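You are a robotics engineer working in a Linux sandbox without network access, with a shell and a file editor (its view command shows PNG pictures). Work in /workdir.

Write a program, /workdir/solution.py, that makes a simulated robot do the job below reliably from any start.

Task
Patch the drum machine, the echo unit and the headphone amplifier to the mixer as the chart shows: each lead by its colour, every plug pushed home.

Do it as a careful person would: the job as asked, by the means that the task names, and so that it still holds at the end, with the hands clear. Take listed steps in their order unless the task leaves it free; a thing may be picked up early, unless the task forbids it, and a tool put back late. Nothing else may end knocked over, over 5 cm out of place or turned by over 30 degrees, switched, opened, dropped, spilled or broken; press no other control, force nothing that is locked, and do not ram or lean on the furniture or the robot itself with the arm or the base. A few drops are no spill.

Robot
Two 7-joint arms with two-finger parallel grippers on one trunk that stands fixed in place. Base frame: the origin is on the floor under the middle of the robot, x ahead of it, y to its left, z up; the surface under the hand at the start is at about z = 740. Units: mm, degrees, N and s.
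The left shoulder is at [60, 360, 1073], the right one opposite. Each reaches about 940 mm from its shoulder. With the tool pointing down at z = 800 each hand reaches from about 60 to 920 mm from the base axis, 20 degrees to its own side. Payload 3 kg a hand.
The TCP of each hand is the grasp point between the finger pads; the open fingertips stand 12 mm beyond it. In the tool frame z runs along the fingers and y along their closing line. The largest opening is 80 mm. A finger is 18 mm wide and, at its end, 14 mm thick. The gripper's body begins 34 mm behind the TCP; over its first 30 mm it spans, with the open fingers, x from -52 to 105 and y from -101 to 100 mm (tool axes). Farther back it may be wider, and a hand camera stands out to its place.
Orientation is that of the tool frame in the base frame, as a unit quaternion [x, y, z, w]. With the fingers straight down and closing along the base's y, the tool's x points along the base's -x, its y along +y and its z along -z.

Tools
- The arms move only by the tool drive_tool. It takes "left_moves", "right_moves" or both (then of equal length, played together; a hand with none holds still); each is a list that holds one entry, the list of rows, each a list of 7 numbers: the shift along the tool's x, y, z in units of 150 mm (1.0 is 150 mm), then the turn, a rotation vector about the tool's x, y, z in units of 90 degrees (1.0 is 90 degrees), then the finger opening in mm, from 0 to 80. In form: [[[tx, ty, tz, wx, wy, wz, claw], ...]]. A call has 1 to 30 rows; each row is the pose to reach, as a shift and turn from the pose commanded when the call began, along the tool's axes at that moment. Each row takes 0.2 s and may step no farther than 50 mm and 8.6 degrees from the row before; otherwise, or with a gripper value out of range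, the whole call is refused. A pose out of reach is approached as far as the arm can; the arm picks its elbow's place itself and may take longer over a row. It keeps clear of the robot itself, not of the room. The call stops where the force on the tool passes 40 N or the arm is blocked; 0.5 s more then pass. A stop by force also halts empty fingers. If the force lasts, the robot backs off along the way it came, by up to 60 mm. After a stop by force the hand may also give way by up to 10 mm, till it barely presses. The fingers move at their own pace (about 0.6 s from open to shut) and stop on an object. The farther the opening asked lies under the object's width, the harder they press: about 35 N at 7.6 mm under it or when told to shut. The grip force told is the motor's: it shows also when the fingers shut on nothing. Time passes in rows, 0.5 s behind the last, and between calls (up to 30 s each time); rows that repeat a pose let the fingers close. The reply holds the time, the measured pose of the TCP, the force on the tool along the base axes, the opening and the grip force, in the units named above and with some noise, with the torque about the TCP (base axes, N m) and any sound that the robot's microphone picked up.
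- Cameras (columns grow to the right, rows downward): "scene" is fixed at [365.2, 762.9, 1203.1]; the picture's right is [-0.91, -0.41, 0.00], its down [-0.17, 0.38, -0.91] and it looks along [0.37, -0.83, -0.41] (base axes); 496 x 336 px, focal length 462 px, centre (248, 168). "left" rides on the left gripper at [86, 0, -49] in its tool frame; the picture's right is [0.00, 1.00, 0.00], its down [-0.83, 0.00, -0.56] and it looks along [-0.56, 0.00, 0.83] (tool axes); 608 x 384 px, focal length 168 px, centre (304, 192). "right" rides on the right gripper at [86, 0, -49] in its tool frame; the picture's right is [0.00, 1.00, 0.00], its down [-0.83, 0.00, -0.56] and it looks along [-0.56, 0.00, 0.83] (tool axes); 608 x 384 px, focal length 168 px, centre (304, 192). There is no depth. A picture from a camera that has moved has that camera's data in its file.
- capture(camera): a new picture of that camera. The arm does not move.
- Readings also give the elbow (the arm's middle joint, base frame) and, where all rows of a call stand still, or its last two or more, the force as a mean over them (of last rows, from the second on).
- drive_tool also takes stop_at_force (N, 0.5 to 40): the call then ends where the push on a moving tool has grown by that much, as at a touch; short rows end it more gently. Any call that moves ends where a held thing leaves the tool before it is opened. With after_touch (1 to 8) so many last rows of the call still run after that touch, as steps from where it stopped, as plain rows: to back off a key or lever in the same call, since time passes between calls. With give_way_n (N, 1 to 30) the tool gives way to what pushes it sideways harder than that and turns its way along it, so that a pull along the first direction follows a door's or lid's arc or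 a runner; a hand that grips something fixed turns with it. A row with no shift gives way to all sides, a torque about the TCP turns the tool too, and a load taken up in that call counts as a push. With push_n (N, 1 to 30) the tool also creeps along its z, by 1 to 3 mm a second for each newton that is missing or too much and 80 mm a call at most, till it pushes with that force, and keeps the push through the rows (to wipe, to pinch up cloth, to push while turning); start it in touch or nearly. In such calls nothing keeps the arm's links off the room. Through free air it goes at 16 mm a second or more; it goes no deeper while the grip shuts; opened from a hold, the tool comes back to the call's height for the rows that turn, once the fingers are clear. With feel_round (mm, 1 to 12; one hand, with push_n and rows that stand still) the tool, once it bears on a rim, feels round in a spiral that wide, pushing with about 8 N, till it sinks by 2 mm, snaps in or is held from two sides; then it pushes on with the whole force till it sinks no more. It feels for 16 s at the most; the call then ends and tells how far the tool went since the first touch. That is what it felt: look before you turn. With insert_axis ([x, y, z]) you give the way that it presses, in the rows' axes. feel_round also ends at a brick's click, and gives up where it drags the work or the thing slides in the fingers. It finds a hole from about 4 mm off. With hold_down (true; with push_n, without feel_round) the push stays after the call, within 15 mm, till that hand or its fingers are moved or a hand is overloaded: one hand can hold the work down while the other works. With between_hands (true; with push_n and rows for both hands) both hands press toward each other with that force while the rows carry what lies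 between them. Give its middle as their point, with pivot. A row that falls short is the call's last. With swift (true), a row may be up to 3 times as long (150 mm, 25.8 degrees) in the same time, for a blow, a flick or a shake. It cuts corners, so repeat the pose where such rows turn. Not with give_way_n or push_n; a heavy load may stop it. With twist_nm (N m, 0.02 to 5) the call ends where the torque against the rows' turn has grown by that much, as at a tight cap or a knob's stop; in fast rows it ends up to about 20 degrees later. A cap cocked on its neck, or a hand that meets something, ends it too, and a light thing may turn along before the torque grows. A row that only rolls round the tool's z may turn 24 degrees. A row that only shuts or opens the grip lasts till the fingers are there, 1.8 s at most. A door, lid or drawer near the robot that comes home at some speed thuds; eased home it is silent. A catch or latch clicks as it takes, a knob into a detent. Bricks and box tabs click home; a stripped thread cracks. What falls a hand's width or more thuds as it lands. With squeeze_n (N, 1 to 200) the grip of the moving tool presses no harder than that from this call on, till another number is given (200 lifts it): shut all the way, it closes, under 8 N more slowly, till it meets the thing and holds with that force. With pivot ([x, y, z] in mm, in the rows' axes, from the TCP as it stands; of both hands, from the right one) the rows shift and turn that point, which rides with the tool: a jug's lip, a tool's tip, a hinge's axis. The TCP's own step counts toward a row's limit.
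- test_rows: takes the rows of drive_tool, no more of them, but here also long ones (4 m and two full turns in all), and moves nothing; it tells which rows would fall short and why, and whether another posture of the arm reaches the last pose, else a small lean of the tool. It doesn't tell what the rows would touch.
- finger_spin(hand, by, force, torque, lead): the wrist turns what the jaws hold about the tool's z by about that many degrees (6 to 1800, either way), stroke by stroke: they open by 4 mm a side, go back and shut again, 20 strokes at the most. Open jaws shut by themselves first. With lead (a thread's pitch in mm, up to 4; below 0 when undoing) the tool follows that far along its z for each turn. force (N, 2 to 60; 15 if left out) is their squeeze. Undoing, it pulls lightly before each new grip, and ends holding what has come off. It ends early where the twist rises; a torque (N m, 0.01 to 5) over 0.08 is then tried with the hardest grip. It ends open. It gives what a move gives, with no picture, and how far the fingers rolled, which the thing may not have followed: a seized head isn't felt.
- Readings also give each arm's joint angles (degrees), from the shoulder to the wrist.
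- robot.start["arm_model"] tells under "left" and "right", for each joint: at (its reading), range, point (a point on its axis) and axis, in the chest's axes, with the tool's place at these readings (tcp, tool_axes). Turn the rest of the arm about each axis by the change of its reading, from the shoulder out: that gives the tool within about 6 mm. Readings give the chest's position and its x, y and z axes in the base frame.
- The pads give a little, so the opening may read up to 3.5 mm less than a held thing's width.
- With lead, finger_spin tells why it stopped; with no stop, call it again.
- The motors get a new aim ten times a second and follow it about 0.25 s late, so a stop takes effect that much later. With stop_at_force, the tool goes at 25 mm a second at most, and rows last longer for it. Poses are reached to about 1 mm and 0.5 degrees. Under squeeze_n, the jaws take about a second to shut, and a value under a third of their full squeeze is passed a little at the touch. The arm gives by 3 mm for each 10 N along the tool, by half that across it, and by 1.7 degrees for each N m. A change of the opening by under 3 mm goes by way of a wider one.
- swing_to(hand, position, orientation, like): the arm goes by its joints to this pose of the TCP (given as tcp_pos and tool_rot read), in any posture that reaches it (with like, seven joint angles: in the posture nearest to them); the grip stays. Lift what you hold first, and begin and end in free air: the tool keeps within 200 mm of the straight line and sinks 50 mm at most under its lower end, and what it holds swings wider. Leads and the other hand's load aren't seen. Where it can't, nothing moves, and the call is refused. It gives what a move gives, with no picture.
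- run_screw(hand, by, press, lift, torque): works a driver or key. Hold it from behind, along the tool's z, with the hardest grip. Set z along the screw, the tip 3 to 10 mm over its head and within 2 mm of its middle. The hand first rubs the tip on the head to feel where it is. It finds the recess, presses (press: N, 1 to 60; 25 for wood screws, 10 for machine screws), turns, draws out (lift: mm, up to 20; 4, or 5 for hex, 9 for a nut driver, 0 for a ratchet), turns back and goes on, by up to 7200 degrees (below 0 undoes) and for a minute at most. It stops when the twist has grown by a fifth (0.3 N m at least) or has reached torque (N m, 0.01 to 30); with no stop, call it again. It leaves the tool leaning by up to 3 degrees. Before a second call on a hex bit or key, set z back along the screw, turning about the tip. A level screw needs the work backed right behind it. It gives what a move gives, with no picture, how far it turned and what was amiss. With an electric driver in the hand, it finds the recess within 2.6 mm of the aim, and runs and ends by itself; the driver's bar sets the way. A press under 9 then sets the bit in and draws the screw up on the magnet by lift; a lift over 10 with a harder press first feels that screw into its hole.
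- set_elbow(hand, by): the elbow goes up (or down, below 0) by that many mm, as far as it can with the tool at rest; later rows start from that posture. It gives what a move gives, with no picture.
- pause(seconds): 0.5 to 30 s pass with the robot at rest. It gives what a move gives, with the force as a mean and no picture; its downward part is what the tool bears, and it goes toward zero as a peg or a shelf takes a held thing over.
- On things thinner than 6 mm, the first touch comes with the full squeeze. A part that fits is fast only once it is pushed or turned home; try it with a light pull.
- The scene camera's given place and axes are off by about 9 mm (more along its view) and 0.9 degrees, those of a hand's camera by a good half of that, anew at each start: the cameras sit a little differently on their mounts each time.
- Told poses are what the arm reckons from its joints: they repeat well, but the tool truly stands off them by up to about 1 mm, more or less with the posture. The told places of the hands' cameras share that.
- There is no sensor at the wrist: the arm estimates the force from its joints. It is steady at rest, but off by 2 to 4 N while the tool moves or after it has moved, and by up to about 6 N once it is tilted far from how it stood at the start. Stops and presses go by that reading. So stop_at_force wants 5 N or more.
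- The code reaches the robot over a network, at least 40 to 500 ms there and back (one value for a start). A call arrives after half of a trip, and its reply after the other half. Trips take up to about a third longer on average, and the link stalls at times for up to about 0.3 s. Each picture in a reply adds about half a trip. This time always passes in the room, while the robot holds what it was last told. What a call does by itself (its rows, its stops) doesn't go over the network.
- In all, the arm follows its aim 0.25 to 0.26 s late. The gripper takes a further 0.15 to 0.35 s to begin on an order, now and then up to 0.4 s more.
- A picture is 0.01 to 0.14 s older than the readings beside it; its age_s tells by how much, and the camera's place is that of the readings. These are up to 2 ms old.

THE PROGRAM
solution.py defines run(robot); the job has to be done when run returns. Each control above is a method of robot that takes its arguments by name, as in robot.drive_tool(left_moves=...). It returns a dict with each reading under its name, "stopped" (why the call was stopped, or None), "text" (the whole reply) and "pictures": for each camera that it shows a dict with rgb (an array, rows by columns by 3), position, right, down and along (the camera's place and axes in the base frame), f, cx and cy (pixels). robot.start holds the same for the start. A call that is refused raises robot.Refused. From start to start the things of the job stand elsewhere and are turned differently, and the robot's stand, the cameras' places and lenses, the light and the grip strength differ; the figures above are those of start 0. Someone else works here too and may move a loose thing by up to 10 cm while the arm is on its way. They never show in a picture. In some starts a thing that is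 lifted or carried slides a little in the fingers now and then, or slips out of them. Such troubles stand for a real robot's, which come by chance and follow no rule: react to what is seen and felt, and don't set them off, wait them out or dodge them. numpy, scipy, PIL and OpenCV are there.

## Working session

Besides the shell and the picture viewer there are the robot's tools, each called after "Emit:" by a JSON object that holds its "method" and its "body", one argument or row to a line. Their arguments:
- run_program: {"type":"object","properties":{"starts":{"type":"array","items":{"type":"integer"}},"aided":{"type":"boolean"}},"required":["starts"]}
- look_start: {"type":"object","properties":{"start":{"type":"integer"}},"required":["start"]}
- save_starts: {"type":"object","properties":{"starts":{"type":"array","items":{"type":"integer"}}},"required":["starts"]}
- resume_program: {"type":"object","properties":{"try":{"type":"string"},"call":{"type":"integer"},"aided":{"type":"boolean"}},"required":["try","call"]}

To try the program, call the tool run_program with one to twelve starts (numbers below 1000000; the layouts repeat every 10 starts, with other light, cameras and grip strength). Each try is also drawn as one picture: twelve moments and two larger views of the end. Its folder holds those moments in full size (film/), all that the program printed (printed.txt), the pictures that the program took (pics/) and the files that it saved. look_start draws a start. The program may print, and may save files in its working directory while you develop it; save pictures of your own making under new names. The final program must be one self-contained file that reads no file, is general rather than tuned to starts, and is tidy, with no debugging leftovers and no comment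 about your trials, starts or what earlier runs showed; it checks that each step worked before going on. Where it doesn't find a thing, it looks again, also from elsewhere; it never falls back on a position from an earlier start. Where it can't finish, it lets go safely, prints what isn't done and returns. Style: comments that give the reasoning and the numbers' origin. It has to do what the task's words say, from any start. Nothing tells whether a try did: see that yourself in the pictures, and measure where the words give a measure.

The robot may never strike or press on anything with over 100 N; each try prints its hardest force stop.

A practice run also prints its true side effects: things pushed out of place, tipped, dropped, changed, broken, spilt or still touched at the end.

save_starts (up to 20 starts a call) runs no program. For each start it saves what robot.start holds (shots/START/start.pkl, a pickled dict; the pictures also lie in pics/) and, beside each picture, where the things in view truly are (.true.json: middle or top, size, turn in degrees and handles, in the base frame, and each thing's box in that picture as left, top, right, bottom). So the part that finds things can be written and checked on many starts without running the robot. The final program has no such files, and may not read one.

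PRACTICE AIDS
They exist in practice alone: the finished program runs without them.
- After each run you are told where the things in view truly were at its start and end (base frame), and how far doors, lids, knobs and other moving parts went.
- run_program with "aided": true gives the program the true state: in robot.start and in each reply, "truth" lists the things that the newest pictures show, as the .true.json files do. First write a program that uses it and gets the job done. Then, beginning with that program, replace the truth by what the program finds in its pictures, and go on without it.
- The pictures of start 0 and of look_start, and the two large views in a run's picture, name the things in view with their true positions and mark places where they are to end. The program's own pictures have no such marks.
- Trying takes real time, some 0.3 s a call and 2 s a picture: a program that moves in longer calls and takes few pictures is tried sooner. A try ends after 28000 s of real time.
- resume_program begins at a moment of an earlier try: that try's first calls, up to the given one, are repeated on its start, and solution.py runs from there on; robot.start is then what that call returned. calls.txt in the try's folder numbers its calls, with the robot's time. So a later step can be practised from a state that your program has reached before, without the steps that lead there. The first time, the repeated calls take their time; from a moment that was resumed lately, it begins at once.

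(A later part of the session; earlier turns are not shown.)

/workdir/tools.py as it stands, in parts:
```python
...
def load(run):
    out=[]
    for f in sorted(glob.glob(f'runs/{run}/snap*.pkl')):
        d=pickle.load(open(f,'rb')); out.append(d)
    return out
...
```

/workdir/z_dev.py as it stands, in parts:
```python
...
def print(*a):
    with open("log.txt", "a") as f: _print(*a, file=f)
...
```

View /workdir/v/a.png

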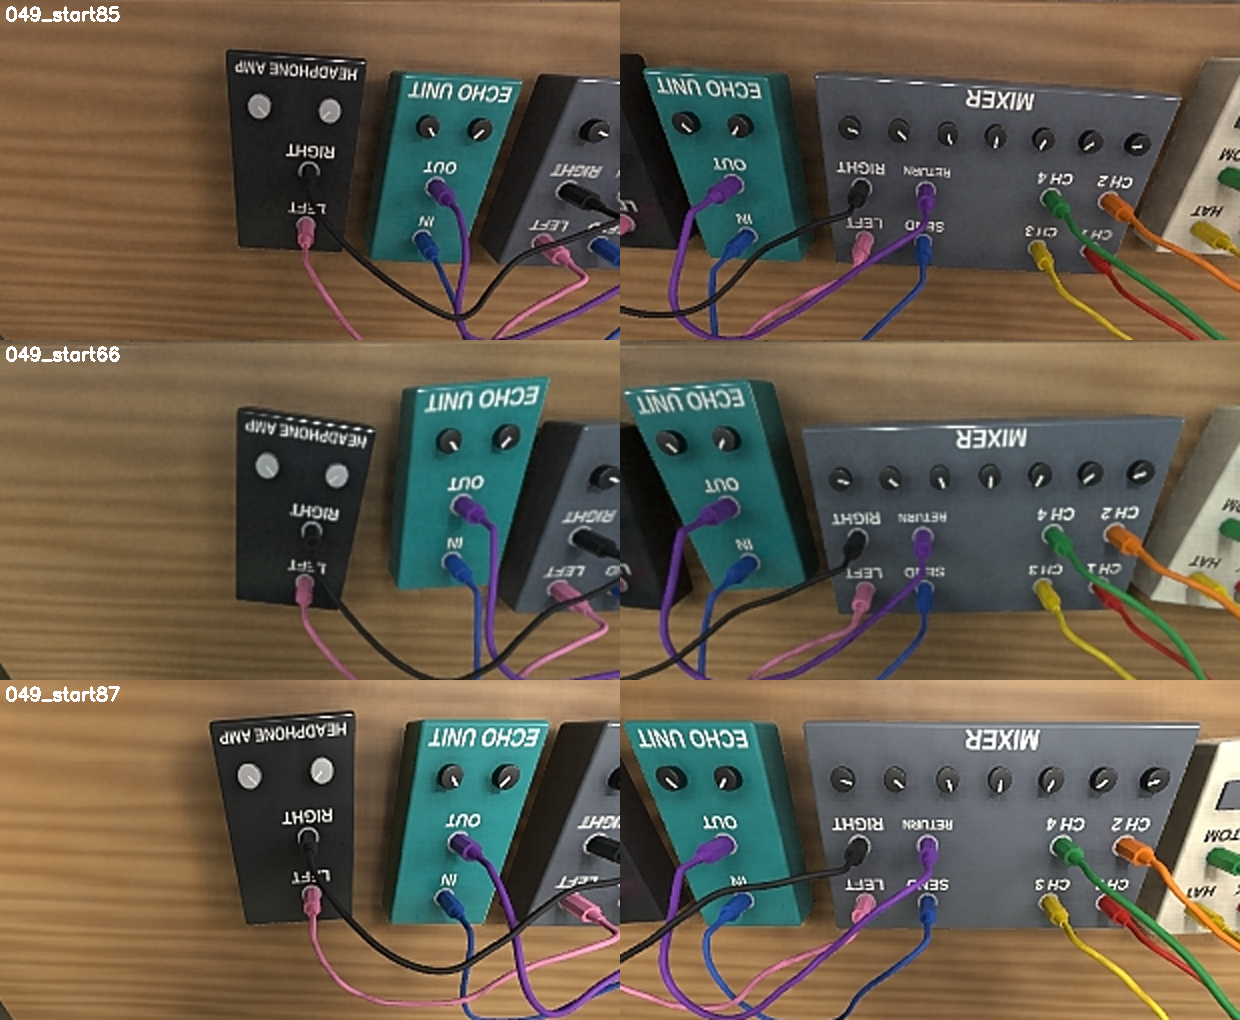

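View /workdir/v/b.png

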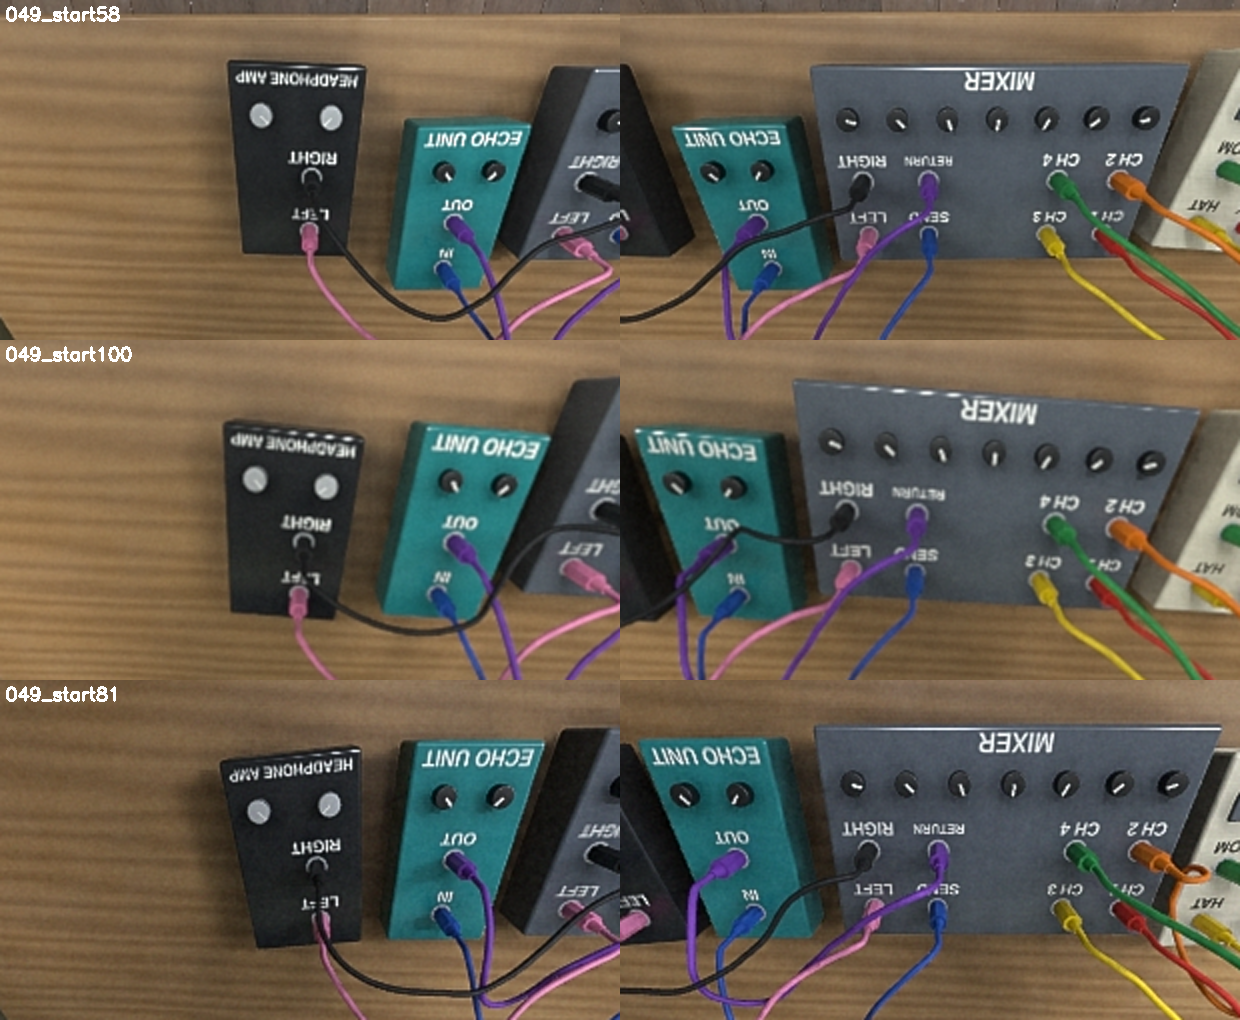

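```bash
cd /workdir; ls shots | tr '\n' ' '; python - <<'E'
import json,glob
for s in (8,6):
    for f in glob.glob(f'shots/{s}/pics/*scene*.true.json'):
        d=json.load(open(f)); d=d if isinstance(d,list) else d.get('things',d)
        print(s,[(t['name'],t.get('centre'),t.get('yaw')) for t in d if 'echo' in t['name']])
E
grep -nE '^.{121,}$' solution.py; grep -niE 'start [0-9]|layout|trial|earlier run|debug|pickle|open\(|truth|imwrite|\.mark' solution.py; sed -n 1,300p solution.py
```

```text
0 1 2 3 4 5 6 7 8 9 8 []
6 []
191:def shows_open(view, jack):
667:    def in_the_open(self, plugs):
968:    plans = [choose_grasp(room, hand, plug, askew_grips) for plug in room.in_the_open(plugs)]
1427:            stroke = must and choose_stroke(room, taker, room.in_the_open(plugs))
1465:                            or not self.bring_in(colour, room.in_the_open(plugs), seen, later)):
1719:            if self.bring_in(colour, room.in_the_open(plugs) if plans else plugs, views, room, must=not in_the_open):
1806:                if sum(shows_open(view, self.room.jack(key)) for view in views) > 1:
"""Patch the drum machine, the echo unit and the headphone amplifier to the mixer.

The hand cameras first look over the desk; the boxes' jacks then serve to calibrate them. A plug that is picked up
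from the desk lies across the fingers, so it is handed to and fro until it is held pin down. The lead then hangs from
that hand while the other catches its second plug, and both go in, each pushed until its jack snaps. Leads that lie
awkwardly, or under a box, are moved first. Last, all panels are looked at for jacks that are still open.

Units are mm, degrees and N; places are in the base frame unless a comment says otherwise.
"""
import copy
import itertools

import cv2
import numpy as np
from scipy import ndimage
from scipy.optimize import least_squares, minimize
from scipy.spatial.transform import Rotation

UP = np.array([0.0, 0.0, 1.0])
HANDS = ("left", "right")
SIDE = {"left": 1.0, "right": -1.0}
OTHER = {"left": "right", "right": "left"}
DESK = 740.0


class Trouble(Exception):
    """A step did not work; the caller looks afresh and tries again."""


# ---------------------------------------------------------------- geometry

def unit(v):
    v = np.asarray(v, float)
    return v / np.maximum(np.linalg.norm(v, axis=-1, keepdims=True), 1e-9)


def turn(axis, degrees):
    return Rotation.from_rotvec(unit(axis) * np.radians(degrees)).as_matrix()


def heading(degrees):
    return np.array([np.cos(np.radians(degrees)), np.sin(np.radians(degrees)), 0.0])


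def bearing(v):
    return np.degrees(np.arctan2(v[1], v[0]))


def tool(yaw, pitch=0.0, roll=0.0):
    """Tool axes. All zero: fingers down, camera on the robot's side. Pitch above 0 raises the camera."""
    return turn(UP, yaw) @ np.diag([-1.0, 1.0, -1.0]) @ turn([0, 1, 0], pitch) @ turn([1, 0, 0], roll)


def grid(*axes):
    return np.stack(np.meshgrid(*axes, indexing="ij"), -1)


class View:
    """A picture with its camera's place, corrected by the camera's measured mounting error."""

    def __init__(self, picture, hand, tcp, axes, opening, mount):
        self.rgb = np.asarray(picture["rgb"], np.float32)
        self.grey = self.rgb.mean(2)
        self.f, self.centre = picture["f"], np.array([picture["cx"], picture["cy"]], float)
        self.told_eye = np.array(picture["position"], float)
        self.told_axes = np.column_stack([picture["right"], picture["down"], picture["along"]]).astype(float)
        self.hand, self.tcp, self.tool, self.opening = hand, tcp, axes, opening
        self.white = np.ones(3, np.float32)
        self.remount(mount)

    def remount(self, mount):
        """mount: shift (mm) and turn (degrees) of the camera along its own axes."""
        self.cache = {}
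        self.eye = self.told_eye + self.told_axes @ mount[:3]
        self.axes = self.told_axes @ Rotation.from_rotvec(mount[3:], degrees=True).as_matrix()

    def project(self, points):
        """Pixel places (the first pixel's middle is 0); far outside for what lies behind the camera."""
        q = (np.asarray(points, float) - self.eye) @ self.axes
        uv = self.centre - 0.5 + self.f * q[..., :2] / np.maximum(q[..., 2:], 1.0)
        return np.where(q[..., 2:] > 1.0, uv, -999.0)

    def ray(self, uv):
        xy = (np.asarray(uv, float) + 0.5 - self.centre) / self.f
        return unit(np.concatenate([xy, np.ones_like(xy[..., :1])], -1) @ self.axes.T)

    def sample(self, image, points, outside=0.0):
        """The image's values where these points of the room show."""
        uv = np.clip(self.project(points), -999, 9999).astype(np.float32)
        count = uv[..., 0].size
        # OpenCV wants the places as a picture with sides under 32767.
        flat = np.pad(uv.reshape(-1, 2), ((0, -count % 256), (0, 0))).reshape(-1, 256, 2)
        out = cv2.remap(image, flat, None, cv2.INTER_LINEAR, borderValue=(outside,) * 4)
        return out.reshape((-1,) + image.shape[2:])[:count].reshape(uv.shape[:-1] + image.shape[2:])

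    def sees(self, points, margin=4):
        uv = self.project(points)
        size = np.array(self.rgb.shape[1::-1])
        return np.all((uv > margin) & (uv < size - 1 - margin), -1)


# ---------------------------------------------------------------- the four boxes

# Panels as measured in rectified pictures, from the panel's middle: u toward the back, v to the left.
# tint is the panel's colour as a share of the colour of its jacks' collars.
BOX_DEPTH = 136.0
PANELS = {
    "drum machine": dict(width=166.0, height=45.0, tint=(1.10, 1.10, 0.95), jacks={
        "KICK": (45.0, -16.3), "HAT": (45.0, -58.3), "SNARE": (2.0, -16.3), "TOM": (2.0, -58.3)}),
    "mixer": dict(width=238.0, height=50.5, tint=(0.50, 0.53, 0.58), jacks={
        "CH 1": (45.0, 96.8), "CH 3": (45.0, 51.8), "SEND": (45.0, -43.5), "LEFT": (45.0, -91.5),
        "CH 2": (2.0, 96.8), "CH 4": (2.0, 51.8), "RETURN": (2.0, -43.5), "RIGHT": (2.0, -91.5)}),
    "echo unit": dict(width=78.0, height=45.0, tint=(0.22, 0.66, 0.63), jacks={
        "IN": (45.0, 0.0), "OUT": (2.0, 0.0)}),
    "headphone amp": dict(width=86.0, height=45.0, tint=(0.22, 0.22, 0.23), jacks={
        "LEFT": (45.0, 0.0), "RIGHT": (2.0, 0.0)}),
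}
ROW_GAP = 43.0


class Box:
    """One of the four devices: the middle of its panel, and its turn."""

    def __init__(self, name, middle, yaw):
        self.name, self.middle, self.yaw = name, np.array(middle, float), yaw
        self.panel = PANELS[name]
        self.half = np.array([BOX_DEPTH, self.panel["width"]]) / 2

    def place(self, u, v, w=0.0):
        """A point of the panel's frame in the room."""
        return self.middle + turn(UP, self.yaw) @ [u, v, w]

    def local(self, points):
        return (np.asarray(points, float) - self.middle) @ turn(UP, self.yaw)

    def jack(self, label):
        return self.place(*self.panel["jacks"][label])

    def distance(self, points):
        """From the casing; below 0 inside it."""
        q = self.local(points)
        d = np.concatenate([np.abs(q[..., :2]) - self.half, q[..., 2:]], -1)
        return np.linalg.norm(np.maximum(d, 0), axis=-1) + np.minimum(d.max(-1), 0)

    def corners(self, grow=0.0):
        low = DESK - self.middle[2]
        return np.array([self.place(a * (self.half[0] + grow), b * (self.half[1] + grow), w)
                         for a in (-1, 1) for b in (-1, 1) for w in (low, grow)])


def jack_likeness(top_view, step):
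    """A jack is a dark 5 mm hole in an evenly bright 14 mm collar; lettering is not even all round."""
    smooth = cv2.GaussianBlur(top_view, (0, 0), 0.7 / step)
    around = [ndimage.shift(smooth, 4.7 / step * heading(a)[:2], order=1, mode="nearest") for a in range(0, 360, 30)]
    low, high = np.min(around, 0), np.max(around, 0)
    return (low - smooth - 0.5 * (high - low)) / (high + 20.0)


def find_jacks(view, z, middle, reach, step=1.0):
    """Jacks on the level z within reach (x, y) of middle."""
    points = grid(np.arange(-reach[0], reach[0], step), np.arange(-reach[1], reach[1], step), [0.0])[:, :, 0]
    points = points + [middle[0], middle[1], z]
    score = jack_likeness(view.sample(view.grey, points), step)
    return points[(score > 0.04) & (score == ndimage.maximum_filter(score, int(9 / step)))]


def centre_jack(view, guess, reach=5.0):
    """The hole's middle on the level of guess, to a tenth of a millimetre or two, or None."""
    step = 0.25
    span = np.arange(-reach - 5, reach + 5.01, step)
    points = grid(span, span, [0.0])[:, :, 0] + guess
    if not view.sees(points[::len(span) - 1, ::len(span) - 1]).all():
        return None
    radius = np.linalg.norm(grid(*[np.arange(-5, 5.01, step)] * 2), axis=-1)
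    pattern = cv2.GaussianBlur((radius > 2.3).astype(np.float32), (0, 0), 0.8 / step)
    match = cv2.matchTemplate(view.sample(view.grey, points), pattern, cv2.TM_CCOEFF_NORMED,
                              mask=(radius <= 5).astype(np.float32))
    match = np.nan_to_num(match, nan=0.0, posinf=0.0, neginf=0.0)
    peak = np.unravel_index(match.argmax(), match.shape)
    if match[peak] < 0.75 or min(peak) == 0 or max(peak) == len(match) - 1:
        return None
    weight = np.maximum(match - 0.93 * match[peak], 0)
    weight[np.linalg.norm(grid(*[np.arange(len(match))] * 2) - peak, axis=-1) > 6] = 0
    return guess + np.append(np.array(ndimage.center_of_mass(weight)) * step - reach, 0.0)


def collar_colour(view, jack):
    return np.median(view.sample(view.rgb, [jack + 4.7 * heading(a) for a in range(0, 360, 45)]), 0)


def shows_open(view, jack):
    """An open hole is far darker than its collar; the shade at a barrel's foot is only a little so."""
    hole = centre_jack(view, jack)
    return hole is not None and view.sample(view.grey, [hole])[0] < 0.6 * collar_colour(view, hole).min()


def panel_name(view, back, front):
    """Which box a column of two jacks belongs to, by the panel's colour beside them."""
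    side = np.cross(UP, unit(back - front))
    beside = [j + s * side for j in (back, front) for s in (-14, -11, 11, 14)]
    tint = np.median(view.sample(view.rgb, beside), 0) / (collar_colour(view, back) + 1)

    def unlike(name):
        d = np.log(tint + 0.05) - np.log(np.array(PANELS[name]["tint"]) + 0.05)
        return abs(d.mean()) + 2 * d.std()
    name = min(PANELS, key=unlike)
    return name if unlike(name) < 0.7 else None


def fit_box(name, found):
    """The panel's pose that puts its jacks on the places found, {label: point}."""
    model = np.array([complex(*PANELS[name]["jacks"][label]) for label in found])
    seen = np.array([complex(*p[:2]) for p in found.values()])
    spin = np.vdot(model - model.mean(), seen - seen.mean())
    middle = seen.mean() - model.mean() * spin / abs(spin)
    return Box(name, [middle.real, middle.imag, np.mean([p[2] for p in found.values()])], np.degrees(np.angle(spin)))


def boxes_in(view):
    """Each column of two jacks proposes a pose for its box; it counts if it explains most of that box's jacks."""
    columns = {}
    # The panels stand 45 to 50 mm high and face the robot, give or take 35 degrees.
    for back, front in itertools.permutations(find_jacks(view, DESK + 47, view.eye + [90, 0, 0], (190, 330)), 2):
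        if abs(np.linalg.norm(back - front) - ROW_GAP) < 5 and abs(bearing(back - front)) < 35:
            columns.setdefault(panel_name(view, back, front), []).append((back, front))
    columns.pop(None, None)
    for name, pairs in columns.items():
        labels, jacks = list(PANELS[name]["jacks"]), np.concatenate(pairs)
        for pair, column in itertools.product(pairs, zip(labels, labels[len(labels) // 2:])):
            found = dict(zip(column, pair))
            for _ in range(3):
                box = fit_box(name, found)
                for label in labels:
                    gaps = np.linalg.norm(jacks - box.jack(label), axis=1)
                    if gaps.min() < 9:
                        found[label] = jacks[gaps.argmin()]
            if len(found) > len(labels) / 2:
                yield box


def find_boxes(views):
    """For each box, the pose on which most views agree."""
    seen = [box for view in views for box in boxes_in(view)]

    def support(box):
        return sum(max(25 - np.linalg.norm(b.middle - box.middle), 0) for b in seen if b.name == box.name)
    return {box.name: box for box in sorted(seen, key=support)}


def calibrate(views, boxes):
    """Both cameras' mounting errors and colour casts, and the boxes' poses, from the jacks seen from all sides."""
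    names = list(boxes)
    x = np.concatenate([np.zeros(12)] + [[*boxes[n].middle, boxes[n].yaw] for n in names])
    # The mounts are off by some 5 mm and half a degree, more along the view.
    spread = np.tile([4.0, 4.0, 8.0, 0.7, 0.7, 0.7], 2)

    def unpack(x):
        for view in views:
            view.remount(x[:6] if view.hand == "left" else x[6:12])
        return {n: Box(n, p[:3], p[3]) for n, p in zip(names, x[12:].reshape(-1, 4))}

    def misfit(x):
        now = unpack(x)
        jacks = {(n, label): now[n].jack(label) for n in names for label in PANELS[n]["jacks"]}
        pixels = [view.project(jacks[key]) - uv for view, key, uv in sights]
        return np.concatenate(pixels + [0.3 * x[:12] / spread])

    # Each round looks for the holes closer to where they should be (mm), and allows them less misfit (pixels).
    for reach, slack in ((14.0, 3.0), (7.0, 1.0), (3.0, 0.3)):
        now, sights = unpack(x), []
        for view, n in itertools.product(views, names):
            for label in PANELS[n]["jacks"]:
                guess = now[n].jack(label)
                sight = guess - view.eye
                # From farther off, or at a flatter angle, a hole spans only two pixels.
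                if np.linalg.norm(sight) < 330 and unit(sight)[2] < -0.4:
                    hole = centre_jack(view, guess, reach)
                    if hole is not None:
                        sights.append((view, (n, label), view.project(hole)))
        if len(sights) < 30:
            raise Trouble("too few jacks seen to set up the cameras")
        x = least_squares(misfit, x, loss="cauchy", f_scale=slack, max_nfev=25).x
    error = np.median(np.linalg.norm(misfit(x)[:-12].reshape(-1, 2), axis=1))
    if error > 0.8:
        raise Trouble("the pictures of the jacks do not agree")
    boxes, whites = unpack(x), {}
    if any(abs(box.middle[2] - DESK - box.panel["height"]) > 2.5 for box in boxes.values()):
        raise Trouble("a box was taken for another")
    for hand in HANDS:
        collars = np.array([collar_colour(v, boxes[n].jack(label)) for v, (n, label), _ in sights
                            if v.hand == hand and n != "drum machine"])
        whites[hand] = np.median(collars / collars.mean(1, keepdims=True), 0).astype(np.float32)
    return {"left": x[:6], "right": x[6:12]}, whites, boxes


# ---------------------------------------------------------------- the leads in the pictures

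# Colours as they show in the hand cameras when the jacks' metal collars are made neutral.
LEAD_COLOURS = {
    "red": (160, 40, 36), "orange": (180, 92, 24), "yellow": (185, 155, 24), "green": (36, 112, 52),
```

```bash
cd /workdir; python - <<'E'
import pickle,glob,numpy as np
for f in sorted(glob.glob('runs/0[23]*_start*8/room.pkl')+glob.glob('runs/04*_start*6/room.pkl')):
    r=pickle.load(open(f,'rb')); m,y=r['boxes']['echo unit']
    print(f, (np.array(m)[:2]+45*np.array([np.cos(np.radians(y)),np.sin(np.radians(y))])).round())
E
cmp solution.py final_v11.py && cmp solution.py runs/048_start90/solution.py && echo "final file is the tested one"; tail -5 solution.py
```

```text
runs/025_start18/room.pkl [ 719. -281.]
runs/026_start28/room.pkl [ 719. -281.]
runs/038_start38/room.pkl [ 719. -283.]
runs/039_start38/room.pkl [ 719. -282.]
runs/041_start46/room.pkl [ 679. -285.]
final file is the tested one
    except Trouble as trouble:
        print(f"The arms were held up: {trouble}")
    for colour in PATCH:
        for box, label in job.open_ends(colour) if job.room else PATCH[colour]:
            print(f"Not done: the {colour} lead is not in {label} of the {box}.")
```

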